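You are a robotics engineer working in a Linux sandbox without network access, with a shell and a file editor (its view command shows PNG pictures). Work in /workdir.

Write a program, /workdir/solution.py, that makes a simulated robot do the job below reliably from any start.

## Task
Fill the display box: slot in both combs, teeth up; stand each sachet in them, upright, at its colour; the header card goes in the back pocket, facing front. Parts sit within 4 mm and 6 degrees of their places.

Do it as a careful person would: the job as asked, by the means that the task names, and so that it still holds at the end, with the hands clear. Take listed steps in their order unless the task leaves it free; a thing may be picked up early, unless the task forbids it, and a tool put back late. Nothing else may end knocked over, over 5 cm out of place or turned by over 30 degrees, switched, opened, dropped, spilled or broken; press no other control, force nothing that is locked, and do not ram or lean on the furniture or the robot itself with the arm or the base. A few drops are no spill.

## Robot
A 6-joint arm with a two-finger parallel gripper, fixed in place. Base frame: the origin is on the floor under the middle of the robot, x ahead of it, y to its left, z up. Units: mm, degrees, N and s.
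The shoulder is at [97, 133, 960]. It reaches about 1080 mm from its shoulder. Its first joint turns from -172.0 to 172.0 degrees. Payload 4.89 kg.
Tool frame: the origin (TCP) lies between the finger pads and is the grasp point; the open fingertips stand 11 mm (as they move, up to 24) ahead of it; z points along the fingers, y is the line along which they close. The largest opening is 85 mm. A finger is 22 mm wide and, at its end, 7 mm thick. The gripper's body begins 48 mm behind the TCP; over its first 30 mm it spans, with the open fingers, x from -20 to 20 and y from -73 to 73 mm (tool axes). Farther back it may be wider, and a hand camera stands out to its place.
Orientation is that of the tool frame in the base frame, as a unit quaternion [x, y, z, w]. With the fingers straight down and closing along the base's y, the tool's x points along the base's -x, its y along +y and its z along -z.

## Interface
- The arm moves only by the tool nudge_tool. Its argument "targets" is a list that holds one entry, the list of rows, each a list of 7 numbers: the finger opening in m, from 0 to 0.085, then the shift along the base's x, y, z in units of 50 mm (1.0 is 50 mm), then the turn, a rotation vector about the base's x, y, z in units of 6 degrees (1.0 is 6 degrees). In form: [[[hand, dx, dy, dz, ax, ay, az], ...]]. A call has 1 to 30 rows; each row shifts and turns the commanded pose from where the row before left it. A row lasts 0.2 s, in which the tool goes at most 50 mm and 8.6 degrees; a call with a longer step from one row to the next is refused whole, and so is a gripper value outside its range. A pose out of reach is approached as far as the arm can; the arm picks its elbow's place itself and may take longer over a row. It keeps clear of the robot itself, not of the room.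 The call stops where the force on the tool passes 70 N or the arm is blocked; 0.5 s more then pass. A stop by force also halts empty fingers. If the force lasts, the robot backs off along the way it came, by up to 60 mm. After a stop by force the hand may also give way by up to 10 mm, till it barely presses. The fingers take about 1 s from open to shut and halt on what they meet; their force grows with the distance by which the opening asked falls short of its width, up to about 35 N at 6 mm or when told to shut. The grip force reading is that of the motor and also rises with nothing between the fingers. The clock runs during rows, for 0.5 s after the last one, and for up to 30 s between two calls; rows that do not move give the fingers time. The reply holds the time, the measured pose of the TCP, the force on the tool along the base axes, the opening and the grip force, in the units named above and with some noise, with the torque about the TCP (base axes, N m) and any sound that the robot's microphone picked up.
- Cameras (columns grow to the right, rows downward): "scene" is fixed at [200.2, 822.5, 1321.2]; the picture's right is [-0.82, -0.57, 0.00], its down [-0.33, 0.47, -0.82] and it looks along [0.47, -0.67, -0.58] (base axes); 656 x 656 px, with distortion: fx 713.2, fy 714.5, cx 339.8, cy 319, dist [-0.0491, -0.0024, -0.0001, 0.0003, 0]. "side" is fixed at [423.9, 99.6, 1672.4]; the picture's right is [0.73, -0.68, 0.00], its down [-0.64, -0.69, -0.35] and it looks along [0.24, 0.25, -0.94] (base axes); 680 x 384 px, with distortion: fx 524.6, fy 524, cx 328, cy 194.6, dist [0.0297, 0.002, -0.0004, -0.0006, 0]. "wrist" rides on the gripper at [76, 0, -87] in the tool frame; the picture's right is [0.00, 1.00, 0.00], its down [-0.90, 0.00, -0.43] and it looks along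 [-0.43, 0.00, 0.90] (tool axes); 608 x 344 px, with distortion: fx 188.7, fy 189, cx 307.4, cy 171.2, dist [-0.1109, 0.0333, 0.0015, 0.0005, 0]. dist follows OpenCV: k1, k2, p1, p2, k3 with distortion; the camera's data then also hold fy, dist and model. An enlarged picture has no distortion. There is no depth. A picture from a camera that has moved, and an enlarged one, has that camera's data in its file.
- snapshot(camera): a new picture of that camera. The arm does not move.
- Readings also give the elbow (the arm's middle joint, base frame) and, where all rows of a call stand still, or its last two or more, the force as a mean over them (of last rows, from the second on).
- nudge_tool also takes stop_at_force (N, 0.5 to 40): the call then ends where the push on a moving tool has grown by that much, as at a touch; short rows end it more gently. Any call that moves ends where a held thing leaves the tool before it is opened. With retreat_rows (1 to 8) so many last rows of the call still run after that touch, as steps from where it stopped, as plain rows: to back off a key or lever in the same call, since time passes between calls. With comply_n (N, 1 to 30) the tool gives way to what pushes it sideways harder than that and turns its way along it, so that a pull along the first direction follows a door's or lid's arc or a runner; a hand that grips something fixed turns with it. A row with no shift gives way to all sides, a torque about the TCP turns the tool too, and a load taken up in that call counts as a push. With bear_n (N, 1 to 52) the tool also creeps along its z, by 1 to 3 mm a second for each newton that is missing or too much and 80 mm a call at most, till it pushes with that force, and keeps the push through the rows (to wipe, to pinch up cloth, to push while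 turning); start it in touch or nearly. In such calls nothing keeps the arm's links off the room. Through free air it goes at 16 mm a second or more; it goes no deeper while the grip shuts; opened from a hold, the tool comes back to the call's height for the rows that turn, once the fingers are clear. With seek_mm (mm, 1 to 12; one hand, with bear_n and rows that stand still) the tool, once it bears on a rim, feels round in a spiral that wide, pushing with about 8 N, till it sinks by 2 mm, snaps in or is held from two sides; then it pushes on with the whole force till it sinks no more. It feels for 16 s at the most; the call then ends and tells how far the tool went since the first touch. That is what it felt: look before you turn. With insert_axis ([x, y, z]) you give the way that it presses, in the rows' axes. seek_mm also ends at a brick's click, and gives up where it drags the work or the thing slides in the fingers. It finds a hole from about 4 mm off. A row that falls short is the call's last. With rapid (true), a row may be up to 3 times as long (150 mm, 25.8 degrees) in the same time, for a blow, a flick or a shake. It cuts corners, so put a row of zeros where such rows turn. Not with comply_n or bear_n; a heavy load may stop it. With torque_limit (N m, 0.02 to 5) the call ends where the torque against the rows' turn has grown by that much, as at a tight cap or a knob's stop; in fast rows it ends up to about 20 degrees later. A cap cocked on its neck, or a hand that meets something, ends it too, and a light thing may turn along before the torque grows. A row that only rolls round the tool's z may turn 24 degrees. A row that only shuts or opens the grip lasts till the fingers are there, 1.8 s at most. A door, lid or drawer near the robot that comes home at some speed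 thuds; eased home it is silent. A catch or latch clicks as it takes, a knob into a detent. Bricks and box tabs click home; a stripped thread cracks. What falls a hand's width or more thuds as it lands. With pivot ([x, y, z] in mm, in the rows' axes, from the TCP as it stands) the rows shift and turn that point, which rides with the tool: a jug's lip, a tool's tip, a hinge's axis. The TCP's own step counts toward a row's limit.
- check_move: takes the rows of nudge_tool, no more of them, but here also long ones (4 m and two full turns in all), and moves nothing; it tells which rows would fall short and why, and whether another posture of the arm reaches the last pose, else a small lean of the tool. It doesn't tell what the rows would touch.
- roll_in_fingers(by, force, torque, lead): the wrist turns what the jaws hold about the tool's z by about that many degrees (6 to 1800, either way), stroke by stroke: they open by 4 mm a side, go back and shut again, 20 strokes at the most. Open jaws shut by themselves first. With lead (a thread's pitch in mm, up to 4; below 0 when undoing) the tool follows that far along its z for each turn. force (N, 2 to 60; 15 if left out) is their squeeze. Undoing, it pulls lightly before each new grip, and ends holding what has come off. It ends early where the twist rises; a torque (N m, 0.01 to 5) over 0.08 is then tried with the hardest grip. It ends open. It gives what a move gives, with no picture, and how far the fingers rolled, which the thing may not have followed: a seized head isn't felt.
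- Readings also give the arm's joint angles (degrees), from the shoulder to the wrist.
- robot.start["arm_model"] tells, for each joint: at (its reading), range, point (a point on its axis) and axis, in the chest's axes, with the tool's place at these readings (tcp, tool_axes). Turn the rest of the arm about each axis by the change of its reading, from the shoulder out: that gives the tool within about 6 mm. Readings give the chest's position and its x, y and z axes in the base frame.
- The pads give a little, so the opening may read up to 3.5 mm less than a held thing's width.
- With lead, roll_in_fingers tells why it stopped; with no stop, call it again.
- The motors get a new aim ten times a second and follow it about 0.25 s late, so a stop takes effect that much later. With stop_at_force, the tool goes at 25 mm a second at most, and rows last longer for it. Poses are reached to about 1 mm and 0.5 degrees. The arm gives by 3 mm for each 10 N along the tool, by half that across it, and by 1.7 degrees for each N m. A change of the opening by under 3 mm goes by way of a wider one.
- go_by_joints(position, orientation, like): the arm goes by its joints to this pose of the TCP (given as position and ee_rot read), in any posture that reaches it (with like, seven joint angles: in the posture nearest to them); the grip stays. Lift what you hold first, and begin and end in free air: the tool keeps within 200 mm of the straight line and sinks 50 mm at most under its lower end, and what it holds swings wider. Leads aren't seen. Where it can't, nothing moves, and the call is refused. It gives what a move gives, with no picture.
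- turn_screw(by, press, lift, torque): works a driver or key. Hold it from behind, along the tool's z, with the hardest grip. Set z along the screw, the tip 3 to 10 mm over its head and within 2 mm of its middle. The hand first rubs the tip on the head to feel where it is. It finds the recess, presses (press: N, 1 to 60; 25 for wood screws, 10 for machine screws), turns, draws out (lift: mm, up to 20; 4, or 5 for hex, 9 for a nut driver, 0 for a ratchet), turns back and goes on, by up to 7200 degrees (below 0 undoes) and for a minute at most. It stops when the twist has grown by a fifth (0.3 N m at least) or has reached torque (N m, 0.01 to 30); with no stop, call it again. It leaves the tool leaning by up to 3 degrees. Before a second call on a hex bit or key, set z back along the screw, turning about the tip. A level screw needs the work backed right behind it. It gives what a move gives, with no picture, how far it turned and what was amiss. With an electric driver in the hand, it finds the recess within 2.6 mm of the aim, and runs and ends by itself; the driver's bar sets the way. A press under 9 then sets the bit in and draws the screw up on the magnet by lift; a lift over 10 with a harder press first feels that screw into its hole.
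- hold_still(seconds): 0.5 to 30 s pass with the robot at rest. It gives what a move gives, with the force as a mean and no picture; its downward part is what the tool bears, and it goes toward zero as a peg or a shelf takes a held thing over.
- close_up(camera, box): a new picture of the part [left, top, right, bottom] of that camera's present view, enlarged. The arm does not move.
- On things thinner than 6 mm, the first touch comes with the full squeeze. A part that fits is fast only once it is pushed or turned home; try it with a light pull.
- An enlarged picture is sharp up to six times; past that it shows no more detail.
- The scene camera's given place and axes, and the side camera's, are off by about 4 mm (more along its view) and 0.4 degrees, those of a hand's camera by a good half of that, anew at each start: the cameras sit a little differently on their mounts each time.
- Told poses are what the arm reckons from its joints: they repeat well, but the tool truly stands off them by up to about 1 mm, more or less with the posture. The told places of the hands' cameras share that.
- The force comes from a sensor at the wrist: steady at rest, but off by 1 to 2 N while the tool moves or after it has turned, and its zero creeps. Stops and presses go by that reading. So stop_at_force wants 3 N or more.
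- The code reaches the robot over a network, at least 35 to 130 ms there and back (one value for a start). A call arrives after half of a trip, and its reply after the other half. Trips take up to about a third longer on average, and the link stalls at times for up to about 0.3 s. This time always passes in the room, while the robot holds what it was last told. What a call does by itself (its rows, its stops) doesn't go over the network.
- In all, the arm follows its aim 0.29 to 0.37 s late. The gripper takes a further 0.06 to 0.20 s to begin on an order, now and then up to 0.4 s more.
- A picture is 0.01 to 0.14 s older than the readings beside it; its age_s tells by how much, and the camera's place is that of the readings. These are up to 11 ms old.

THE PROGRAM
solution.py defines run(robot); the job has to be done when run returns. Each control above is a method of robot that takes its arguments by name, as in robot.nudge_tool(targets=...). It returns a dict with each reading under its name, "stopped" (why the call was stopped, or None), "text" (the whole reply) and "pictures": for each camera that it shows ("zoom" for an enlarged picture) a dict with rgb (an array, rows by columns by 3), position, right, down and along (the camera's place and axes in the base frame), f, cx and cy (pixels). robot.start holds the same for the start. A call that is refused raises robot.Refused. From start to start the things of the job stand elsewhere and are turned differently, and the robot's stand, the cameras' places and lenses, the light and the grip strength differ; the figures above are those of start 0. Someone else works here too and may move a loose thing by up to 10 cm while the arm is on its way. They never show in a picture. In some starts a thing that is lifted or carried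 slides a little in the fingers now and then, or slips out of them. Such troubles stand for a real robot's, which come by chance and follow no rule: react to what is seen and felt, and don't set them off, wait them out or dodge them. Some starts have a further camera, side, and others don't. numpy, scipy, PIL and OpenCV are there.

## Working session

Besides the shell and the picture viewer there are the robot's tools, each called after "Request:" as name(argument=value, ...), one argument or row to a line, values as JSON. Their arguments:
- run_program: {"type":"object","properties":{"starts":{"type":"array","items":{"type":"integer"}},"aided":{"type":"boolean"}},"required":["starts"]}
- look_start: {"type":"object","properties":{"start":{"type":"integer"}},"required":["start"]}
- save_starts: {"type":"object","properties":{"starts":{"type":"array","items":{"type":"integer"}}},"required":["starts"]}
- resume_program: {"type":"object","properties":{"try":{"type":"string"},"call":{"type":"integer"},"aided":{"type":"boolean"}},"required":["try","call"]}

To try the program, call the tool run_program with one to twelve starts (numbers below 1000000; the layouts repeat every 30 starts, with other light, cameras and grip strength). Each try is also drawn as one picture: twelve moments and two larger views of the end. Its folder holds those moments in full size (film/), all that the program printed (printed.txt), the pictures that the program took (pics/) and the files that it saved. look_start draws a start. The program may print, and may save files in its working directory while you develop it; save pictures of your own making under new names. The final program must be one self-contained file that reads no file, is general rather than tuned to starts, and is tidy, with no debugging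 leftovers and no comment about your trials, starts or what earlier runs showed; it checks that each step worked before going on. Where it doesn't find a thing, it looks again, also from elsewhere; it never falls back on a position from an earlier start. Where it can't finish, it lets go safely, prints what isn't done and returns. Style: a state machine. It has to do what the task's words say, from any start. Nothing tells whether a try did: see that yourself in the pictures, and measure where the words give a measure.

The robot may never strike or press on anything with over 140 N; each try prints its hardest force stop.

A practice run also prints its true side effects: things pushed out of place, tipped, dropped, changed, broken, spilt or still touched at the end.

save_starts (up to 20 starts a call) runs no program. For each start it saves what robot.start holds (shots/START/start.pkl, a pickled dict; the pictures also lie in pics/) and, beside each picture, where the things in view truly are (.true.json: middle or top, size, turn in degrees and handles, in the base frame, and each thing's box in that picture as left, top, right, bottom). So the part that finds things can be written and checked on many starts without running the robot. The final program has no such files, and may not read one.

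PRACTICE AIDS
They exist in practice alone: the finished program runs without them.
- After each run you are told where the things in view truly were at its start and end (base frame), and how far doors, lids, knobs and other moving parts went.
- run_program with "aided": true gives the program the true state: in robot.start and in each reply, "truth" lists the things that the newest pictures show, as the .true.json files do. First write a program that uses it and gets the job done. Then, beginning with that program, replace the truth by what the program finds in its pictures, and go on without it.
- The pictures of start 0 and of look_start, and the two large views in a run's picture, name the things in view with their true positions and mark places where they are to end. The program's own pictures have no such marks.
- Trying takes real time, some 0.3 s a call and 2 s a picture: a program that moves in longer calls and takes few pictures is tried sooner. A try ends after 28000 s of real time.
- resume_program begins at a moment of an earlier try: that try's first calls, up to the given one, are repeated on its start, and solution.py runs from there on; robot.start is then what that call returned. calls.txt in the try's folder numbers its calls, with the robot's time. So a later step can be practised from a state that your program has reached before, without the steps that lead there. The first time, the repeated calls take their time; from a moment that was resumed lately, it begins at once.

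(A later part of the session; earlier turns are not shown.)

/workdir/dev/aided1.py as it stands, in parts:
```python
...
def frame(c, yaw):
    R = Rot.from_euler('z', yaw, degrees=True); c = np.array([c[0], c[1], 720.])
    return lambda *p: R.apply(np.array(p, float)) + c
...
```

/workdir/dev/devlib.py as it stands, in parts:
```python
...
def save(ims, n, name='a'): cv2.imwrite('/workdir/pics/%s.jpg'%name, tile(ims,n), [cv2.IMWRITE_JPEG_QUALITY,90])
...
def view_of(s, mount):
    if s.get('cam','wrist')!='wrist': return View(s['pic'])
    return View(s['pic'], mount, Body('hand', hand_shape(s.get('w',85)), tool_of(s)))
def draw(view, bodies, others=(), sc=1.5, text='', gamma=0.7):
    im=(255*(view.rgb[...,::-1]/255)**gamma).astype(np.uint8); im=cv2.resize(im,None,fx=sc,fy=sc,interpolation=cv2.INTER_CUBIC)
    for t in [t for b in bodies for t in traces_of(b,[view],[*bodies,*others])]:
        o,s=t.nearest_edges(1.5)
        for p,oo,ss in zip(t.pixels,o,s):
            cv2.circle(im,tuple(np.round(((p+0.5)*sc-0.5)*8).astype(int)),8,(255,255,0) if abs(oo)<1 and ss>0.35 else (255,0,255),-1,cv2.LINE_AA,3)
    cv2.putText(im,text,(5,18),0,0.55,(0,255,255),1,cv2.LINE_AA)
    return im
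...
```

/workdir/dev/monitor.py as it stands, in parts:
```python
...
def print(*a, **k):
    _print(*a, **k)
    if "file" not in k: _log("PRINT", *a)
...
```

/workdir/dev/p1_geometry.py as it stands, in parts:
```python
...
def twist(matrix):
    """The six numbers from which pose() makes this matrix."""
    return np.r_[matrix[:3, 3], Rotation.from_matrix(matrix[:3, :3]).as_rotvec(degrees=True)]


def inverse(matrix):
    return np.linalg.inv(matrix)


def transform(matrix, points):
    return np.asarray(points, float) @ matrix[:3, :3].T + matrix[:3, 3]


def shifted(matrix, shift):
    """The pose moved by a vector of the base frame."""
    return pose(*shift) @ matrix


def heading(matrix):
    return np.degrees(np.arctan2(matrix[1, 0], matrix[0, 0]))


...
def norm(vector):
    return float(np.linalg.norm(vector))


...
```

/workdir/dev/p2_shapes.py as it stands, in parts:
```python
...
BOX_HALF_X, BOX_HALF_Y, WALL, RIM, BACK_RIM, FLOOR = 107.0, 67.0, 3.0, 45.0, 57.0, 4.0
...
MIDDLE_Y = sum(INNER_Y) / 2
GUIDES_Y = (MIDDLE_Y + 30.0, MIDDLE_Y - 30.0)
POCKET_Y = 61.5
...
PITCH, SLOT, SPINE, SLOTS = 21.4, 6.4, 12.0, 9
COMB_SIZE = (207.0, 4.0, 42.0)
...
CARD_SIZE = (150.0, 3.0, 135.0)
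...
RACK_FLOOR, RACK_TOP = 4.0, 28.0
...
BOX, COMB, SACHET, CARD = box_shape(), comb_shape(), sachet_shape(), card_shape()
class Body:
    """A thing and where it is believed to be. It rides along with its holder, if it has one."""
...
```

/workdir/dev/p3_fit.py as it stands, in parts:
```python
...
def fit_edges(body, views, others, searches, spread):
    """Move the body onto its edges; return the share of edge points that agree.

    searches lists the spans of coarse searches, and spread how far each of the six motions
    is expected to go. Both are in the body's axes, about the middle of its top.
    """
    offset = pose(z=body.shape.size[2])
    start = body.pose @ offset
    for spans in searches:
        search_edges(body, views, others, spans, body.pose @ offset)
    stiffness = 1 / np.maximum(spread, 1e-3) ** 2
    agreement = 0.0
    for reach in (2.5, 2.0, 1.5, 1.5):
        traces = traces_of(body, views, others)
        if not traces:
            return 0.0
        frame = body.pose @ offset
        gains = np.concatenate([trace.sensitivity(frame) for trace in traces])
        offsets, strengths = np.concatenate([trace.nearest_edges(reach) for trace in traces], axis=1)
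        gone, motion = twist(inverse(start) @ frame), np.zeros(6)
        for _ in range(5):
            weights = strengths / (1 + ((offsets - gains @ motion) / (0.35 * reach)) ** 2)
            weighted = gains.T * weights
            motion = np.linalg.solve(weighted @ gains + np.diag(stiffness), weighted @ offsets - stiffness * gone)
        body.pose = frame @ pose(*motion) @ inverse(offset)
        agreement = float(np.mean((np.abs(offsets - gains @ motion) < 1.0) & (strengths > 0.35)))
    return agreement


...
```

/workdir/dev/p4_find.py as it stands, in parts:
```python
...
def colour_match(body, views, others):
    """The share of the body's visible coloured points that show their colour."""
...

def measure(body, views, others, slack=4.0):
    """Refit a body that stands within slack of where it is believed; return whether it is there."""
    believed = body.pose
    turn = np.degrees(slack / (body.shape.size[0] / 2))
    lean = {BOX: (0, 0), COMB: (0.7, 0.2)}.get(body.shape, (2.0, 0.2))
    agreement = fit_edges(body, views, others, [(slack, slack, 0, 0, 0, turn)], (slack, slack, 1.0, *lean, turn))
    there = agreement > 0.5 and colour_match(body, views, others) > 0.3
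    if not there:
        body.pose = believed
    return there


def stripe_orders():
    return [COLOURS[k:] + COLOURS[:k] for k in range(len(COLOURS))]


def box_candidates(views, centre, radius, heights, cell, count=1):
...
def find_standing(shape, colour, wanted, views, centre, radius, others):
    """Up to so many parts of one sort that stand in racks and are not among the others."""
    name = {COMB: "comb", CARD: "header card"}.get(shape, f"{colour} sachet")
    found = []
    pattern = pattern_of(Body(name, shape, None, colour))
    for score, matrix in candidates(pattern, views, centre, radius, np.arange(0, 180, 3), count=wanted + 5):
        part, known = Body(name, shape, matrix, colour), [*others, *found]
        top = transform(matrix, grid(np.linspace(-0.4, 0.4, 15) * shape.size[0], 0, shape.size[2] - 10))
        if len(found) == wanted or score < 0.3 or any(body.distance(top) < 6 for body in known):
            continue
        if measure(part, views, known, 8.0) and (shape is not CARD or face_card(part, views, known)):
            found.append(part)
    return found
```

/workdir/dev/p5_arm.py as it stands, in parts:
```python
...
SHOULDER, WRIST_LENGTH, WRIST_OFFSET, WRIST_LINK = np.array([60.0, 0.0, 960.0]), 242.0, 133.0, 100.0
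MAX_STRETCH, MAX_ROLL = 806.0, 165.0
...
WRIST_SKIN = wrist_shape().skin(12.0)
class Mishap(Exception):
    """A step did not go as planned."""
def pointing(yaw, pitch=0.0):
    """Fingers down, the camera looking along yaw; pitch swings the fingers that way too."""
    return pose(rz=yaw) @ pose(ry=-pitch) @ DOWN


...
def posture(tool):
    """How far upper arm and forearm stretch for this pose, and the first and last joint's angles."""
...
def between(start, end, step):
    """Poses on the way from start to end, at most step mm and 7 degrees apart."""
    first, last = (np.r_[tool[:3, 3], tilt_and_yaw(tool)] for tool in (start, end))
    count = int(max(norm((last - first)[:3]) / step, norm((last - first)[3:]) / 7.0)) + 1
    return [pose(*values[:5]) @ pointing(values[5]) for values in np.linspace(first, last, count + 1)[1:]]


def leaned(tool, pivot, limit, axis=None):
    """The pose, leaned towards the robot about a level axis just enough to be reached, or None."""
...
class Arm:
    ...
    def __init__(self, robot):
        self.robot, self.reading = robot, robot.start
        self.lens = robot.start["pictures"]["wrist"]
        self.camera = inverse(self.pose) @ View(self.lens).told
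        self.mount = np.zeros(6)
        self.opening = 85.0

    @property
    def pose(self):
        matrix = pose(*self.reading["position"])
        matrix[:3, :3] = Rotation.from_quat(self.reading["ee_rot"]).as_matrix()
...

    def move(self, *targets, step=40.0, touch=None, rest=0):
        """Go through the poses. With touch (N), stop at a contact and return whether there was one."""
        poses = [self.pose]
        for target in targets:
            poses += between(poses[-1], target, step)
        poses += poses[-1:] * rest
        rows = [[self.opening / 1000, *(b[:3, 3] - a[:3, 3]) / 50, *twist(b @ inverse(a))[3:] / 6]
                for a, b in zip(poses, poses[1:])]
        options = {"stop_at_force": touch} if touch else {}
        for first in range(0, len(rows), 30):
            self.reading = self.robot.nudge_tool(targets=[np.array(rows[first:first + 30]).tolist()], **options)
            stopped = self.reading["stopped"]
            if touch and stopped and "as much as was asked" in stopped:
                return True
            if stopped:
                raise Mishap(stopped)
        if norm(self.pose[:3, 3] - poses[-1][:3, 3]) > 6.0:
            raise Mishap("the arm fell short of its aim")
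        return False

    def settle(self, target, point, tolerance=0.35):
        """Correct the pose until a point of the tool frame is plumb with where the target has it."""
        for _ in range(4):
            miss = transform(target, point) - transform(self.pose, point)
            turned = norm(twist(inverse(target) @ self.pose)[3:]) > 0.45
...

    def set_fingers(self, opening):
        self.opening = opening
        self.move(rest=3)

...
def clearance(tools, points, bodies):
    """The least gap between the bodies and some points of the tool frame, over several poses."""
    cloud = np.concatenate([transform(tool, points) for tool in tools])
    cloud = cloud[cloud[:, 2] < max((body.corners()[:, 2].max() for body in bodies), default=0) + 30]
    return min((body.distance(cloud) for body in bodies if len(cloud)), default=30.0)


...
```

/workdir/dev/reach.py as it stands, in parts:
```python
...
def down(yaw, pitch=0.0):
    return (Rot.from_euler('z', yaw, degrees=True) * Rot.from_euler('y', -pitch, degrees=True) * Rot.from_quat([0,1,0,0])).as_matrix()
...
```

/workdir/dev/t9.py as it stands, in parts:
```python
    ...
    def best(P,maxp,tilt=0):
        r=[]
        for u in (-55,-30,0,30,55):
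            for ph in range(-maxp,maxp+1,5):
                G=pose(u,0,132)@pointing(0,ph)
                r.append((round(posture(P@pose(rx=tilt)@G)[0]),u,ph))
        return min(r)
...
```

```bash
cd /workdir/dev && cat >> devlib.py <<'EOF'
def load(run):
    S=pickle.load(open('/workdir/runs/%s/shots.pkl'%run,'rb'))['shots']
    for s in S:
        if 'jpg' in s['pic']: s['pic']['rgb']=cv2.imdecode(s['pic']['jpg'],1)
    return S
def believed(s):
    out=[]
    for n,c,p,h in s['bodies']:
        sh={'display box':BOX,'comb':COMB,'header card':CARD}.get(n,SACHET); b=Body(n,sh,p.copy(),c); b.h=h; out.append(b)
    return out
EOF
cat > t12.py <<'EOF'
from devlib import *
ims=[]
for run,k in (('011_start16',45),('011_start5',46),('011_start16',47),('011_start5',48)):
    s=load(run)[k]; v=view_of(s,s['mount']); B=believed(s)
    c=[b for b in B if b.shape is (CARD if k<47 else BOX)][0]
    measure(c,[v],B)
    ims.append(draw(v,[c],B,sc=1.0,text=run+' '+s['tag']))
print(ims[0].shape)
save(ims,2)
EOF
python3 t12.py
```

```text
(346, 608, 3)
```

View /workdir/pics/a.jpg

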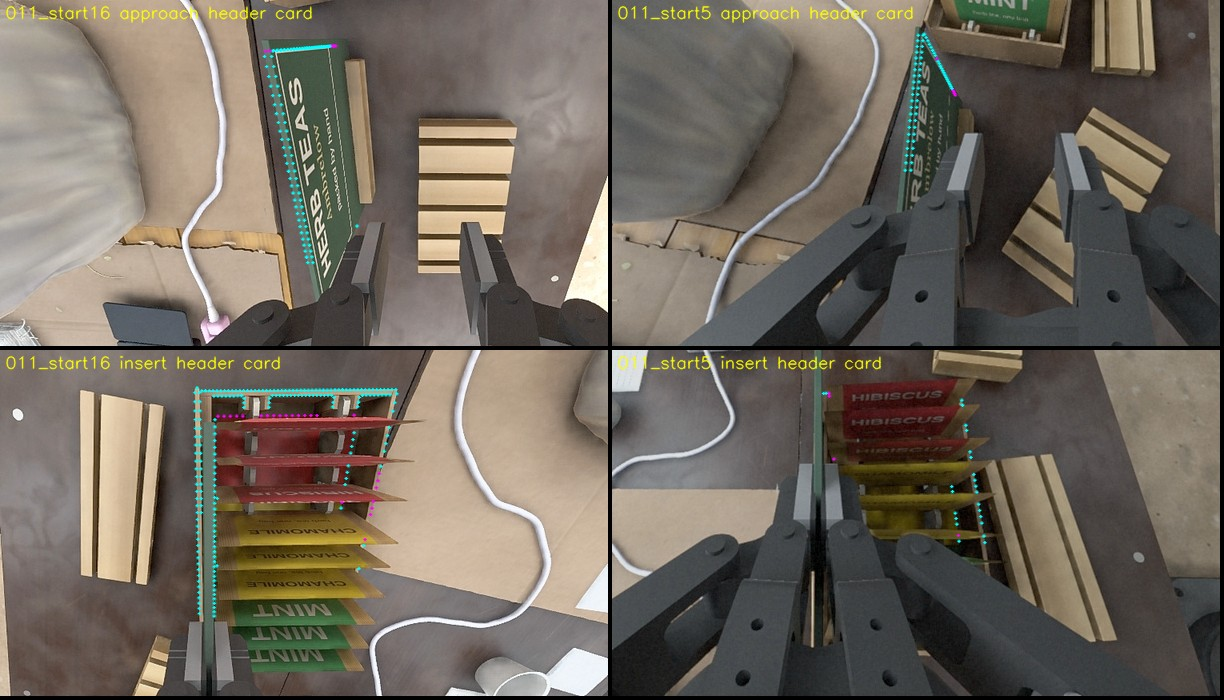

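```bash
cd /workdir/runs/011_start13 && sed -n "378,406p" log.txt | cut -c1-200; echo ...; sed -n "448,462p;484,566p" log.txt | grep -v " n2 d" | cut -c1-200
```

```text
    #220 t378 n14 d[-395.8  237.   -13.8] -> [604.7, 553.2, 858.7] F[0.0, 0.4, 0.3] T[-0.06, 0.0, -0.01] w21.8 q7 157 
    #221 shot 42 f 380
  fit red sachet v1 agree 0.91 colour 0.96 moved [ 2.3 -2.8  0.   0.3 -0.  -0.5] err [ 1.4  0.8 -2.9] yaw -0.3 tilt 0/0.3
STATE grasp red sachet | red sachet in slot 9 cpu 17
    #222 t380 n4 d[ 41.3 -23.5 -17.6] -> [646.3, 528.5, 841.5] F[0.1, -0.2, 0.4] T[-0.01, 0.03, 0.01] w21.8 q7 155 
    #223 t382 n2 d[-0.3  1.2 -0.4] -> [645.5, 530.2, 840.6] F[-0.3, 0.1, 0.4] T[-0.03, -0.02, -0.03] w21.8 q7 155 
    #224 t383 n2 d[ 0.5 -0.5  0.5] -> [646.8, 529.6, 841.6] F[-1.0, 0.2, 0.0] T[-0.03, -0.13, -0.08] w21.8 q7 155 
    #225 t384 n2 d[-0.8  0.1 -0.5] -> [645.8, 529.9, 841.0] F[-0.5, 0.6, 0.0] T[-0.09, -0.06, -0.07] w21.8 q7 155 
    #226 t386 n5 d[  0.2  -0.2 -41.9] -> [645.9, 529.8, 799.5] F[0.1, 0.1, 0.4] T[-0.03, 0.02, 0.01] w21.8 q7 155 
    #227 t388 n3 d[0. 0. 0.] -> [646.0, 529.7, 798.9] F[0.6, -0.8, -0.2] T[0.11, 0.06, 0.08] w5.1 q7 154 
    #228 t390 n4 d[ 0.  0. 30.] -> [646.0, 529.6, 828.7] F[1.2, -0.4, -1.1] T[0.13, 0.09, 0.06] w5.1 q7 154 
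    #229 t391 n3 d[ 0.   0.1 70.4] -> [646.0, 529.5, 899.3] F[0.8, -0.4, -0.5] T[0.09, 0.06, 0.06] w5.1 q7 154 
STATE carry red sachet | red sachet in slot 9 cpu 17
    #230 t395 n12 d[ 340.1 -197.5   14. ] -> [985.1, 332.3, 913.4] F[-0.1, -0.4, 0.0] T[0.04, -0.01, 0.02] w5.1 q7 139 
    #231 shot 43 f 456
  fit display box v1 agree 0.99 colour 0.04 moved [ 0.   0.6 -0.4 -0.  -0.  -0. ] err [ 0.9  0.8 -2.5] yaw 0.2 tilt 0/0.0
  fit display box v1 agree 0.57 colour 0.00 moved [-4.2  5.7  0.   0.   0.  -0. ] err [-63.8   0.8  -2.2] yaw 0.2 tilt 0/0.0
  fit display box v1 agree 0.65 colour 0.40 moved [-6.   4.7  0.1  0.  -0.  -0. ] err [-39.8   0.8  -2.1] yaw 0.2 tilt 0/0.0
    #232 t397 n3 d[-30.9  25.1   0. ] -> [954.7, 357.9, 913.6] F[0.4, -0.9, -0.6] T[0.16, 0.01, 0.06] w5.1 q7 141 
    #233 shot 44 f 456
  fit display box v1 agree 0.67 colour 0.91 moved [-0.3 -0.  -0.2  0.  -0.   0.1] err [-40.1   0.8  -2.3] yaw 0.3 tilt 0/0.0
STATE insert red sachet | red sachet in slot 9 cpu 18
    #234 t399 n7 d[ -0.7  -0.3 -52.4] -> [954.5, 357.7, 890.0] F[0.2, 0.9, 1.7] T[-0.13, 0.04, -0.02] w5.1 q7 141 stopped in row 4: the force on the tool changed by as much as was asked; the commanded
PRINT insert: the red sachet met something over the box
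STATE recover red sachet | red sachet in slot 9 cpu 18
    #235 t400 n2 d[ 0.   0.  27.2] -> [954.6, 357.8, 916.9] F[-0.2, 0.5, -0.6] T[-0.04, -0.03, -0.05] w5.1 q7 141 
STATE carry red sachet | red sachet in slot 9 cpu 18
    #236 t401 n3 d[-0.6 -0.2 -3.7] -> [953.8, 357.6, 913.0] F[0.0, 0.1, 0.5] T[-0.05, 0.02, 0.01] w5.1 q7 141 
    #237 shot 45 f 456
...
    #256 t438 n30 d[-1.7 51.8 67.3] -> [643.4, 580.3, 910.5] F[-2.7, 2.7, 3.8] T[-0.01, -0.08, 0.19] w30.0 q7 -26 
    #257 t441 n11 d[-0.6 18.5  0. ] -> [641.7, 598.8, 910.6] F[-4.0, 6.6, 4.6] T[-0.14, -0.13, 0.04] w30.0 q7 -85 
    #258 shot 49 f 341
  fit header card v1 agree 0.46 colour 0.50 moved [-2.1  4.  -0.1  0.4  0.   2.3] err [10.6 -5.1 -4.2] yaw 0.4 tilt 2/0.1
    #259 t443 n5 d[66.  65.2 10.2] -> [708.3, 663.7, 920.5] F[-3.6, 6.6, 5.0] T[-0.19, 0.04, -0.12] w30.0 q7 -86 
    #260 shot 50 f 338
  fit header card v1 agree 0.55 colour 0.00 moved [ 0.   2.7  0.  -0.7  0.   4. ] err [12.5 -5.5 -4.1] yaw 2.2 tilt 2/1.0
PRINT approach: the header card is not where it was
STATE recover header card | header card cpu 19
    #261 t444 n1 d[0. 0. 0.] -> [708.3, 663.9, 920.7] F[-3.3, 6.2, 4.8] T[-0.16, 0.05, -0.11] w30.0 q7 -86 
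STATE survey header card | header card cpu 19
    #262 t446 n3 d[0. 0. 0.] -> [708.4, 663.9, 920.7] F[-3.3, 6.5, 4.5] T[-0.2, 0.03, -0.13] w84.6 q7 -86 
    #263 t450 n16 d[ -43.5 -115.5   76.3] -> [664.3, 547.8, 997.1] F[-1.7, 3.3, 5.2] T[-0.3, -0.24, 0.22] w84.6 q7 -20 
    #264 shot 51 f 176
    #265 t453 n7 d[   3.7 -191.5   -0.1] -> [668.0, 356.3, 997.1] F[-2.3, 3.5, 5.1] T[-0.34, -0.31, 0.21] w84.6 q7 -33 
    #283 t480 n3 d[0. 0. 0.] -> [677.1, 656.1, 852.1] F[0.0, 0.0, 0.0] T[0.0, -0.01, 0.02] w2.7 q7 -88 
    #284 t481 n4 d[ 0.  0. 30.] -> [676.8, 656.0, 881.8] F[0.1, -0.8, -0.8] T[0.06, -0.02, 0.03] w2.7 q7 -88 
    #285 t482 n1 d[-0.8 -1.1 13.5] -> [676.1, 655.2, 895.0] F[-0.7, 0.1, -0.2] T[-0.01, -0.08, 0.04] w2.7 q7 -89 
STATE carry header card | header card cpu 21
    #286 t485 n10 d[ 201.3 -167.2   70.7] -> [877.8, 488.2, 965.6] F[-0.4, -0.6, 0.2] T[0.07, -0.01, 0.07] w2.7 q7 -116 
    #287 shot 56 f 372
  fit display box v1 agree 0.58 colour 0.14 moved [-5.  -1.5  0.6 -0.  -0.   0.1] err [-44.9  -0.7  -1.9] yaw 0.3 tilt 0/0.0
  fit display box v1 agree 0.43 colour 0.46 moved [10.7  8.7  0.  -0.  -0.   2.8] err [46.  -9.1 -2.5] yaw 0.0 tilt 0/0.0
  fit display box v1 agree 0.97 colour 0.00 moved [-5.2 10.9  0.8 -0.  -0.  -0.1] err [ 2.6 -0.8 -1.6] yaw 0.2 tilt 0/0.0
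  fit display box v1 agree 0.10 colour 0.74 moved [13.9  6.7 -0.2 -0.  -0.  -3.8] err [ 8.8 61.8 -2.7] yaw 50.4 tilt 0/0.0
  fit display box v1 agree 0.11 colour 0.13 moved [ 6.3 -7.7  0.1  0.   0.   2.1] err [ -31.4 -134.    -2.4] yaw 59.3 tilt 0/0.0
    #288 t488 n9 d[-37.8 -69.   48.8] -> [839.5, 419.2, 1014.9] F[0.6, -2.9, 1.7] T[0.42, 0.18, 0.08] w2.7 q7 -121 
    #289 shot 57 f 191
  fit display box v1 agree 0.46 colour 0.39 moved [ 0.7 -1.6  0.3  0.  -0.   0. ] err [-39.1  -0.9  -2.2] yaw 0.3 tilt 0/0.0
  fit display box v1 agree 0.89 colour 0.91 moved [-2.  -0.4  0.7  0.   0.   0. ] err [ 0.8 -0.9 -1.8] yaw 0.3 tilt 0/0.0
PRINT carry: the box has moved
STATE recover header card | header card cpu 22
    #290 t490 n1 d[0. 0. 0.] -> [839.5, 419.5, 1015.0] F[0.5, -2.9, 1.7] T[0.4, 0.16, 0.08] w2.7 q7 -121 
STATE carry header card | header card cpu 22
    #291 t492 n9 d[ 66.3  38.8 -49.1] -> [905.6, 459.0, 966.0] F[-0.1, -0.7, -0.9] T[0.05, -0.05, 0.09] w2.7 q7 -119 
    #292 shot 58 f 372
  fit display box v1 agree 0.99 colour 0.87 moved [ 2.   0.1 -0.6 -0.  -0.  -0. ] err [ 2.8 -0.8 -2.5] yaw 0.2 tilt 0/0.0
STATE insert header card | header card cpu 22
    #293 t495 n6 d[  4.    0.9 -48.4] -> [909.5, 459.6, 917.5] F[0.1, -0.4, 0.4] T[0.08, 0.06, 0.03] w2.7 q7 -119 
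    #294 shot 59 f 327
  fit display box v1 agree 0.99 colour 0.82 moved [-0.5  0.5  0.7 -0.  -0.   0. ] err [ 2.2 -0.3 -1.7] yaw 0.2 tilt 0/0.0
    #299 t503 n11 d[  0.8   2.6 -50.8] -> [911.4, 461.8, 890.6] F[-0.6, -0.2, 0.3] T[0.05, -0.03, 0.04] w2.7 q7 -119 stopped in row 9: the force on the tool changed by as much as was asked; the comman
PRINT the header card caught on the way in
    #300 t504 n3 d[-1.9 -1.2 27.7] -> [909.4, 460.0, 919.0] F[-0.3, 0.0, -0.4] T[0.0, -0.04, 0.0] w2.7 q7 -119 
STATE insert header card | header card cpu 22
    #302 shot 60 f 328
  fit display box v1 agree 0.99 colour 0.85 moved [ 0.9  0.2  0.  -0.  -0.  -0.1] err [ 1.8  0.1 -1.7] yaw 0.1 tilt 0/0.0
    #307 t513 n10 d[  2.5   1.4 -47.4] -> [910.5, 460.6, 888.9] F[0.2, 0.7, 0.0] T[-0.06, 0.05, -0.06] w2.7 q7 -119 stopped in row 9: the force on the tool changed by as much as was asked; the command
PRINT the header card caught on the way in
    #308 t514 n3 d[-0.7 -1.3 29.4] -> [910.5, 459.3, 918.7] F[0.0, -0.6, 0.2] T[0.08, 0.03, 0.03] w2.7 q7 -119 
STATE insert header card | header card cpu 23
    #310 shot 61 f 328
  fit display box v1 agree 0.98 colour 0.87 moved [ 1.7  0.4  0.1 -0.  -0.  -0. ] err [ 1.3  0.  -1.7] yaw 0.0 tilt 0/0.0
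    #314 t522 n10 d[  1.2   1.5 -47.7] -> [912.3, 459.9, 887.3] F[1.1, -0.4, -0.9] T[0.03, 0.05, -0.02] w2.7 q7 -119 stopped in row 9: the force on the tool changed by as much as was asked; the comman
STATE release header card | header card cpu 23
    #315 t524 n3 d[0. 0. 0.] -> [912.1, 460.1, 887.4] F[0.7, 0.2, -0.7] T[-0.05, 0.03, -0.05] w10.9 q7 -119 
    #316 t525 n3 d[-2.4 -2.6 44.9] -> [910.2, 457.6, 932.4] F[0.0, -0.1, -1.0] T[-0.04, -0.08, -0.01] w10.9 q7 -119 
STATE check header card | header card cpu 23
    #317 t526 n4 d[-28.6 -37.3 -19.6] -> [881.4, 420.0, 912.8] F[0.4, 0.1, -0.6] T[-0.05, -0.01, -0.02] w10.9 q7 -121 
    #318 shot 62 f 331
  fit display box v1 agree 0.97 colour 0.97 moved [ 4.   0.1 -0.3 -0.  -0.   0. ] err [ 1.7 -0.1 -1.9] yaw 0.0 tilt 0/0.0
  fit header card v1 agree 0.56 colour 0.32 moved [ 0.4 -2.4 -0.  -0.4 -0.   1.1] err [ 13.2  -0.6 -20.9] yaw 2.2 tilt 17/0.4
STATE choose header card | header card cpu 23
STATE inspect header card | header card cpu 23
    #319 t531 n17 d[-26.2  -2.6  46.2] -> [854.7, 417.0, 958.7] F[2.0, -4.0, -0.7] T[0.53, 0.33, 0.03] w85.0 q7 -33 
    #320 shot 63 f 451
    #321 t533 n6 d[ 80.1 -93.8  -1.1] -> [934.7, 322.9, 957.6] F[2.0, -3.8, -0.7] T[0.49, 0.34, 0.11] w85.0 q7 -40 
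    #322 shot 64 f 439
  fit display box v1 agree 0.88 colour 0.49 moved [-2.  -0.1 -0.3  0.  -0.   0.1] err [-0.3 -0.2 -2.2] yaw 0.2 tilt 0/0.0
  fit comb v2 agree 0.72 colour 0.34 moved [-0.4 -0.3 -0.4  0.1  0.  -0.2] err [ 0.5  0.1 -2.5] yaw -0.1 tilt 0/0.3
  fit comb v2 agree 0.73 colour 0.35 moved [-0.5  0.  -0.3  0.2  0.  -0.1] err [-0.2 -0.3 -2.3] yaw 0.1 tilt 0/0.2
  fit green sachet v2 agree 0.78 colour 0.96 moved [-0.4 -0.2 -0.7  0.1  0.   0.3] err [ 0.  -0.1 -2.8] yaw 0.3 tilt 0/0.4
  fit green sachet v2 agree 0.81 colour 0.96 moved [-0.1 -4.1  1.1  0.2 -0.  -0.3] err [-0.8 -0.6 -1.8] yaw -0.2 tilt 0/0.0
  fit green sachet v2 agree 0.83 colour 0.75 moved [ 0.2  0.8  0.6  0.7 -0.  -0.3] err [-0.  -0.1 -1.6] yaw -0.2 tilt 0/0.3
  fit yellow sachet v2 agree 0.67 colour 0.83 moved [-0.3 -1.9  0.6 -1.6 -0.  -0. ] err [-0.5 -0.1 -2.6] yaw 0.1 tilt 0/0.5
  fit yellow sachet v2 agree 0.73 colour 0.81 moved [-0.8 -1.9  0.7 -1.6  0.   0. ] err [ 0.3  0.6 -2.4] yaw -0.0 tilt 0/0.3
  fit yellow sachet v2 agree 0.76 colour 0.59 moved [-0.8 -1.7  0.6 -1.5  0.  -0.2] err [ 0.   1.  -2.5] yaw -0.0 tilt 0/0.4
  fit red sachet v2 agree 0.73 colour 0.86 moved [-0.  -1.3  0.1 -0.8 -0.1  0.1] err [ 0.5  0.4 -2.9] yaw 0.5 tilt 0/0.2
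  fit red sachet v2 agree 0.80 colour 0.83 moved [-0.7 -1.   0.4 -0.6 -0.1  0.4] err [-0.2  0.4 -2.6] yaw 0.2 tilt 0/0.2
  fit header card v2 agree 0.32 colour 0.55 moved [-3.3 -1.2  0.4 -1.5 -0.   1.4] err [  7.7  -0.3 -20.9] yaw 3.7 tilt 17/1.9
STATE report header card | header card cpu 24
PRINT Not done: red sachet in slot 9, header card
```

```bash
cd /workdir/dev && cat > t13.py <<'EOF'
import re,numpy as np
np.set_printoptions(precision=1,suppress=True,linewidth=200)
L=[l for l in open('/workdir/runs/011_start16/log.txt') if re.match(r'    #\d+ t',l)]
cum=None;prev=None;out=[]
for l in L:
    d=np.array(re.search(r'd\[(.*?)\]',l).group(1).split(),float); p=np.array(re.search(r'-> \[(.*?)\]',l).group(1).split(','),float)
    if cum is None or 'stopped' in l: cum=p.copy()
    else:
        cum=cum+d; out.append((l.split()[0],l.split()[2],d,p-cum,p-prev-d))
    prev=p
for o in out[:14]+out[175:200]: print(*o)
E=np.array([o[4] for o in out]); n=np.array([np.linalg.norm(o[2]) for o in out])
for lo,hi in ((0,.01),(.01,3),(3,60),(60,900)): m=(n>=lo)&(n<hi); print(lo,hi,m.sum(),np.round(E[m].std(0),2).tolist())
print('lag1',[np.corrcoef(E[1:,k],E[:-1,k])[0,1].round(2) for k in range(3)])
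EOF
python3 t13.py
```

```text
#3 n22 [ -36.3    8.1 -120.6] [ 0.5  0.5 -0.6] [ 0.5  0.5 -0.6]
#5 n15 [41.5 10.9  0.3] [ 0.6 -0.1 -0.1] [ 0.1 -0.6  0.5]
#7 n15 [  9.  -41.8  -0.4] [ 0.5  0.  -0.3] [-0.1  0.1 -0.2]
#9 n3 [0. 0. 0.] [ 0.5  0.  -0.3] [0. 0. 0.]
#10 n16 [-261.9  129.2   79.5] [ 1.2  0.6 -0.2] [0.7 0.6 0.1]
#12 n7 [  21.3 -191.4   -0.1] [ 1.   0.1 -0.3] [-0.2 -0.5 -0.1]
#14 n9 [ 237.5 -148.2    0.1] [ 0.5 -0.4 -0.6] [-0.5 -0.5 -0.3]
#16 n6 [123.4  26.8   0.3] [ 1.4 -0.4  0.5] [0.9 0.  1.1]
#18 n21 [-234.6  115.9 -174.3] [ 1.4 -0.9 -0.7] [-0.  -0.5 -1.2]
#20 n3 [ -0.1   0.8 -15.6] [ 1.5 -0.5 -0.4] [0.1 0.4 0.3]
#21 n2 [-0.1 -0.4 -0.3] [ 1.6 -0.1 -0.1] [0.1 0.4 0.3]
#22 n2 [-0.1 -0.4 -0.3] [ 2.2 -0.5 -0.8] [ 0.6 -0.4 -0.7]
#23 n2 [-0.6  0.4  0.7] [ 1.5 -0.6 -0.5] [-0.7 -0.1  0.3]
#24 n2 [ 0.7  0.1 -0.3] [ 1.5 -0.  -0.3] [-0.   0.6  0.2]
#230 n2 [ 0.4  0.4 -0.1] [ 0.4 -0.5 -0.3] [-0.1  0.6  0.2]
#231 n3 [0. 0. 0.] [ 0.5 -0.6 -0.3] [ 0.1 -0.1  0. ]
#232 n4 [ 0.  0. 30.] [ 0.3 -0.6 -0.8] [-0.2  0.  -0.5]
#233 n3 [ 0.2 -0.5 70.3] [ 0.6 -0.9 -0.8] [ 0.3 -0.3 -0. ]
#234 n11 [195.3 -65.8  13.7] [ 0.2 -0.6 -0.5] [-0.4  0.3  0.3]
#236 n7 [  0.3  -0.4 -52.1] [ 0.  -1.5 -0.8] [-0.2 -0.9 -0.3]
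#237 n2 [0.2 1.2 0.3] [-0.1 -1.2 -1. ] [-0.1  0.3 -0.2]
#239 n3 [0. 0. 0.] [0.  0.1 0. ] [0.  0.1 0. ]
#240 n3 [-0.1 -0.2 45. ] [ 0.   0.5 -0.8] [-0.   0.4 -0.8]
#241 n4 [-38.3  24.2  15.5] [-0.1  0.4 -0.3] [-0.1 -0.1  0.5]
#243 n15 [-85.1  28.2  40.3] [-0.6 -0.2 -0.3] [-0.5 -0.6 -0. ]
#245 n4 [ 37.6  49.8 -19.1] [-0.4 -0.8 -0.3] [ 0.2 -0.6 -0. ]
#246 n2 [-0.2  0.6  0. ] [-0.8 -0.4 -0.4] [-0.4  0.4 -0.1]
#247 n2 [ 0.4 -0.4  0.1] [-0.2 -0.3 -0.3] [0.6 0.1 0.1]
#248 n2 [-0.6 -0.1 -0.1] [-0.5 -0.6 -0.5] [-0.3 -0.3 -0.2]
#249 n2 [0.3 0.3 0.2] [-0.1 -0.5 -0.4] [0.4 0.1 0.1]
#250 n5 [ -0.4  -0.1 -42.1] [-0.3 -0.5 -0.1] [-0.2 -0.   0.3]
#251 n3 [0. 0. 0.] [-0.3 -0.5 -0.1] [0. 0. 0.]
#252 n4 [ 0.  0. 30.] [-0.6 -0.4 -0.2] [-0.3  0.1 -0.1]
#253 n1 [ 0.5 -0.1 13.8] [-0.2  0.4 -0.1] [0.4 0.8 0.1]
#254 n28 [ 124.2 -202.8   71.2] [ 0.4 -0.2 -0.1] [ 0.6 -0.6  0. ]
#256 n6 [ -0.6   0.7 -47.9] [ 0.8 -0.1 -0.2] [ 0.4  0.1 -0.1]
#258 n2 [-0.4 -0.2  0.2] [ 0.  -0.3 -0.4] [-0.8 -0.2 -0.2]
#259 n2 [0.1 0.7 0.2] [ 0.8 -0.3 -0.9] [ 0.8 -0.  -0.5]
#260 n2 [-0.8 -0.   0.5] [ 0.2  0.  -0.2] [-0.6  0.3  0.7]
0 0.01 30 [0.05, 0.17, 0.26]
0.01 3 99 [0.46, 0.42, 0.33]
3 60 90 [0.36, 0.36, 0.33]
60 900 53 [0.43, 0.39, 0.4]
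lag1 [np.float64(-0.32), np.float64(-0.25), np.float64(-0.33)]
```

```bash
cd /workdir/dev && cat > t13.py <<'EOF'
import re,numpy as np,glob
np.set_printoptions(precision=2,suppress=True,linewidth=200)
segs=[]
for f in glob.glob('/workdir/runs/011_*/log.txt'):
  prev=None;segs.append([])
  for l in open(f):
    if not re.match(r'    #\d+ t',l): continue
    d=np.array(re.search(r'd\[(.*?)\]',l).group(1).split(),float); p=np.array(re.search(r'-> \[(.*?)\]',l).group(1).split(','),float)
    if prev is None or 'stopped' in l or 'reach' in l: segs.append([])
    elif np.abs(d).max()>0: segs[-1].append(p-prev-d)
    prev=p
for k in (1,2,3,4,6,8,12):
    S=np.array([np.sum(s[i:i+k],0) for s in segs for i in range(len(s)-k+1)]); print(k,len(S),S.std(0),S.mean(0))
EOF
python3 t13.py; grep -n "commanded\|measured" aided1.py | head
```

```text
1 1020 [0.42 0.42 0.39] [-0.01  0.   -0.01]
2 926 [0.47 0.49 0.42] [-0.02  0.   -0.  ]
3 832 [0.48 0.49 0.43] [-0.03 -0.01  0.  ]
4 743 [0.5  0.5  0.45] [-0.04 -0.01  0.01]
6 588 [0.57 0.54 0.48] [-0.07 -0.01  0.02]
8 467 [0.63 0.59 0.54] [-0.11 -0.03  0.03]
12 260 [0.75 0.64 0.65] [-0.18 -0.05  0.05]
```

```bash
cd /workdir/dev && cp -r /workdir/dev /workdir/dev_v1 && python3 - <<'EOF'
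import re
def sub(f,a,b,n=1):
    s=open(f).read(); assert s.count(a)>=1,(f,a); open(f,'w').write(s.replace(a,b) if n==0 else s.replace(a,b,n))
# directional agreement
sub('p3_fit.py','''    """Move the body onto its edges; return the share of edge points that agree.
''','''    """Move the body onto its edges; return the share of them that agree, along the axis where it is least.
''')
sub('p3_fit.py','''    agreement = 0.0
    for reach in''','''    for reach in''')
sub('p3_fit.py','''        agreement = float(np.mean((np.abs(offsets - gains @ motion) < 1.0) & (strengths > 0.35)))
    return agreement
''','''    agree = (np.abs(offsets - gains @ motion) < 1.0) & (strengths > 0.35)
    votes = gains[:, :3] ** 2 / np.sum(gains[:, :3] ** 2, axis=1, keepdims=True)
    return float(np.min((agree @ votes + 4 * agree.mean()) / (votes.sum(axis=0) + 4)))
''')
s=open('p4_find.py').read()
a=s.index('def measure('); b=s.index('def stripe_orders')
s=s[:a]+'''def measure(body, views, others, slack=4.0):
    """Refit a body that stands within slack of where it is believed; return whether it is there."""
    believed = body.pose
    turn = np.degrees(slack / (body.shape.size[0] / 2))
    searches = [(slack, slack, 0, 0, 0, turn)]
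    if body.shape is BOX:
        there = fit_edges(body, views, others, searches, np.array([slack, slack, 1, 0, 0, turn]) / 8) > 0.6
    else:
        spread = (slack, slack, 1.0, 0.7 if body.shape is COMB else 2.0, 0.2, turn)
        there = fit_edges(body, views, others, searches, spread) > 0.5 and colour_match(body, views, others) > 0.2
    if not there:
        body.pose = believed
    return there


'''+s[b:]
open('p4_find.py','w').write(s)
sub('p4_find.py','if measure(part, views, known, 8.0) and','if measure(part, views, known, 14.0 if shape is CARD else 8.0) and')
# arm
s=open('p5_arm.py').read()
a=s.index('    def move(self'); b=s.index('    def set_fingers')
s=s[:a]+'''    def move(self, *targets, step=40.0, touch=None, rest=0):
        """Go through the poses. With touch (N), stop at a contact and return whether there was one."""
        poses = [self.aim]
        for target in targets:
            poses += between(poses[-1], target, step)
        poses += poses[-1:] * rest
        rows = [[self.opening / 1000, *(b[:3, 3] - a[:3, 3]) / 50, *twist(b @ inverse(a))[3:] / 6]
                for a, b in zip(poses, poses[1:])]
        options = {"stop_at_force": touch} if touch else {}
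        for first in range(0, len(rows), 30):
            self.reading = self.robot.nudge_tool(targets=[np.array(rows[first:first + 30]).tolist()], **options)
            self.aim, stopped = self.pose, self.reading["stopped"]
            if touch and stopped and "as much as was asked" in stopped:
                return True
            if stopped:
                raise Mishap(stopped)
        miss = twist(inverse(poses[-1]) @ self.pose)
        if norm(miss[:3]) > 6.0:
            raise Mishap("the arm fell short of its aim")
        if norm(miss[:3]) < 2.0:
            self.aim = poses[-1] @ pose(*0.25 * miss)
        return False

'''+s[b:]
s=s.replace('''        self.opening = 85.0

    @property
    def pose''','''        self.opening = 85.0
        self.aim = self.pose        # the commanded pose, which the measured one scatters round

    @property
    def pose''')
open('p5_arm.py','w').write(s)
EOF
cat > p6_plan.py <<'EOF'
# ---------------------------------------------------------------- how each part is handled

@dataclass(frozen=True)
class Kind:
    """How to handle a kind of part. Heights are those of its foot over the foot of the box."""
    width: float                # between the shut fingers
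    opening: float              # of the fingers as they come down round it
    holds: tuple                # where along it the fingers may take it
    depth: float                # of the grasp point under its top
    max_pitch: float            # of the hand, within the part's plane
    side_step: float            # of the camera, to see its face
    lifted: float               # clear of its rack and its neighbours
    high: float                 # clear of all that is in the box before it
    hover: float                # just over the mouth of its slot
    mouth: float
    seat: float
    search: tuple               # the step aside after it has caught on the mouth
    max_lean: float = 0.0       # out of its plane, which its rack and its slot leave room for


KINDS = {
    COMB: Kind(width=4.0, opening=22.0, holds=tuple(PITCH * np.arange(-3, 4)), depth=-1.0, max_pitch=55,
               side_step=0.0, lifted=68.0, high=80.0, hover=60.0, mouth=RIM, seat=FLOOR, search=(1.2, 0.0)),
    SACHET: Kind(width=5.0, opening=22.0, holds=(-15.0, 0.0, 15.0), depth=2.0, max_pitch=35,
                 side_step=45.0, lifted=104.0, high=118.0, hover=62.0, mouth=FLOOR + COMB_SIZE[2],
                 seat=FLOOR + SPINE, search=(2.0, 0.0)),
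    CARD: Kind(width=3.0, opening=30.0, holds=(-55.0, -28.0, 0.0, 28.0, 55.0), depth=4.0, max_pitch=50,
               side_step=60.0, lifted=48.0, high=118.0, hover=70.0, mouth=RIM, seat=FLOOR, search=(0.0, 0.9),
               max_lean=5.5),
}
POCKET_PLAY, AIR_LEAN = 1.6, 10.0
ENTRY_DEPTH, CARD_TILT, CARD_SWAY = 7.0, 7.0, 3.5


@dataclass(eq=False)
class Place:
    """Where a part belongs, in the box's frame."""
    name: str
    shape: Shape
    local: np.ndarray
    colour: str = None

    def suits(self, part):
        return part.shape is self.shape and part.colour == self.colour


def places_in(box):
    places = [Place(f"{name} comb", COMB, pose(0, y, FLOOR)) for name, y in zip(("back", "front"), GUIDES_Y)]
    for slot in range(SLOTS):
        colour = box.colour[slot * len(box.colour) // SLOTS]
        local = pose((slot - (SLOTS - 1) / 2) * PITCH, MIDDLE_Y, KINDS[SACHET].seat, rz=90)
        places.append(Place(f"{colour} sachet in slot {slot + 1}", SACHET, local, colour))
    return places + [Place("header card", CARD, pose(0, POCKET_Y, FLOOR))]


def misplacement(part, target):
    """The shift of the part's middle from its place, in the place's axes, and the angle between them."""
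    middle = pose(z=part.shape.size[2] / 2)
    turns = (0,) if part.shape is CARD else (0, 180)
    errors = [twist(inverse(target @ middle) @ part.pose @ middle @ pose(rz=turn)) for turn in turns]
    error = min(errors, key=lambda error: norm(error[3:]))
    return error[:3], norm(error[3:])


def upright(part):
    """The part's pose once the fingers have righted it in its slot."""
    foot = transform(part.pose, (0, 0, 12)) - 12 * Z
    return pose(*foot, rz=heading(part.pose))


def holding(foot, height, grip, max_lean):
    """The tool pose that holds a part with its foot at a height over the pose foot, or None."""
    raised = shifted(foot, height * Z)
    return leaned(raised @ grip, raised[:3, 3], max_lean, raised[:3, 0])


def lean_of(matrix):
    """How far a part leans out of the upright plane."""
    return abs(np.degrees(np.arcsin(matrix[2, 1])))


def picking(foot, grip, kind):
    """The tool poses at the grasp and with the part lifted, or None."""
    lifted = holding(foot, kind.lifted - RACK_FLOOR, grip, 1.5 * kind.max_lean)
    grasp = holding(foot, 0, grip, kind.max_lean)
    return None if lifted is None or grasp is None else [grasp, lifted]


def placing(target, grip, kind):
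    """The tool poses with the part high over its place, hovering, in the mouth, and as deep as it is taken.

    The card's pocket has no lead-in. So the card goes in by one corner, well short of the pocket's
    end, and slides to that end before the other corner comes down.
    """
    def held(height, max_lean, motion=np.eye(4)):
        return holding(target, height - kind.seat, motion @ grip, max_lean)

    inside = kind.mouth - ENTRY_DEPTH
    high, deep = held(kind.high, AIR_LEAN), held(kind.mouth - 15.0, kind.max_lean)
    if high is None or deep is None:
        return None
    depth = min(kind.mouth - kind.seat, POCKET_PLAY / max(np.tan(np.radians(lean_of(deep @ inverse(grip)))), 1e-3))
    if kind is KINDS[CARD]:
        end = np.sign(target[:3, 0] @ (SHOULDER - target[:3, 3]))
        corner, sway = end * CARD_SIZE[0] / 2, pose(end * CARD_SWAY)
        tilt = pose(corner, ry=end * CARD_TILT) @ pose(-corner)
        way = [held(kind.hover, AIR_LEAN, inverse(sway) @ tilt), held(inside, AIR_LEAN, inverse(sway) @ tilt),
               held(inside, AIR_LEAN, sway @ tilt), held(inside, AIR_LEAN, sway)]
        deep = target @ sway @ inverse(target) @ deep
    else:
        way = [held(kind.hover, 0), held(inside, 0)]
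    return None if any(tool is None for tool in way) else [high, *way, shifted(deep, (15.0 - depth) * Z)]


def choose_grip(part, target, bodies):
    """The tool's pose in the part's frame, and the turn of the target, that suit both ends best."""
    kind, foot = KINDS[part.shape], upright(part)
    pitches = np.arange(-kind.max_pitch, kind.max_pitch + 1, 5)
    turns = (0,) if part.shape is CARD else (0, 180)
    options = []
    for hold, pitch, side in itertools.product(kind.holds, pitches, (0, 180)):
        grip = pose(hold, 0, part.shape.size[2] - kind.depth) @ pointing(side, pitch)
        pick = picking(foot, grip, kind)
        for turn in turns if pick else ():
            place = placing(target @ pose(rz=turn), grip, kind)
            if place:
                leans = sum(lean_of(tool @ inverse(grip)) for tool in (pick[0], place[-1]))
                strain = max(posture(tool)[0] for tool in pick + place) - (MAX_STRETCH - 15)
                rolls = [posture(tool)[2] for tool in (pick[0], place[-1])]
                swing = abs(rolls[0] - rolls[1]) + abs(rolls[0]) / 4
                cost = max(-pitch, 1.5 * pitch) / 10 + abs(hold) / 25 + 2 * leans + max(strain, 0) / 8 + swing / 60
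                options.append((cost, grip, turn, pick + place))
    others = [body for body in bodies if body is not part]
    for _, grip, turn, tools in sorted(options, key=lambda option: option[0]):
        if clearance(tools, WRIST_SKIN, others) > 3.0:
            return grip, turn
    return None
EOF
cat t10.py
```

```text
from devlib import *
import json
for s in range(30):
    th={}
    for f in glob.glob(f'../shots/{s}/pics/*.true.json'):
        for t in json.load(open(f))['things']: th[(t['name'],tuple(t['centre']))]=t
    Bs=bodies_of(th.values()); box=[b for b in Bs if b.shape is BOX][0]; box.colour=COLOURS
    free=[b for b in Bs if b is not box]; out=[]; t=time.time()
    for pl in places_in(box):
        c=[p for p in free if pl.suits(p)]
        if not c: out.append('none'); continue
        p=min(c,key=lambda p:norm(p.pose[:3,3]-box.pose[:3,3])); free.remove(p)
        r=choose_grip(p,box.pose@pl.local,Bs)
        if r is None: out.append('FAIL'); continue
        g,turn=r; k=KINDS[p.shape]; T=box.pose@pl.local@pose(rz=turn)
        pk=picking(upright(p),g,k); pc=placing(T,g,k)
        e=Rotation.from_matrix((g@DOWN)[:3,:3]).as_euler('ZYX',degrees=True)
        l=[lean_of(x@inverse(g)) for x in (pk[0],pc[2])]
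        out.append('%.0f/%.0f/%.0f'%(g[0,3],-e[1],tilt_and_yaw(pc[2])[2])+(' L%.1f %.1f'%tuple(l) if max(l)>.1 else ''))
        p.pose=T
    print(s,'%.1fs'%(time.time()-t),' '.join(out))
```

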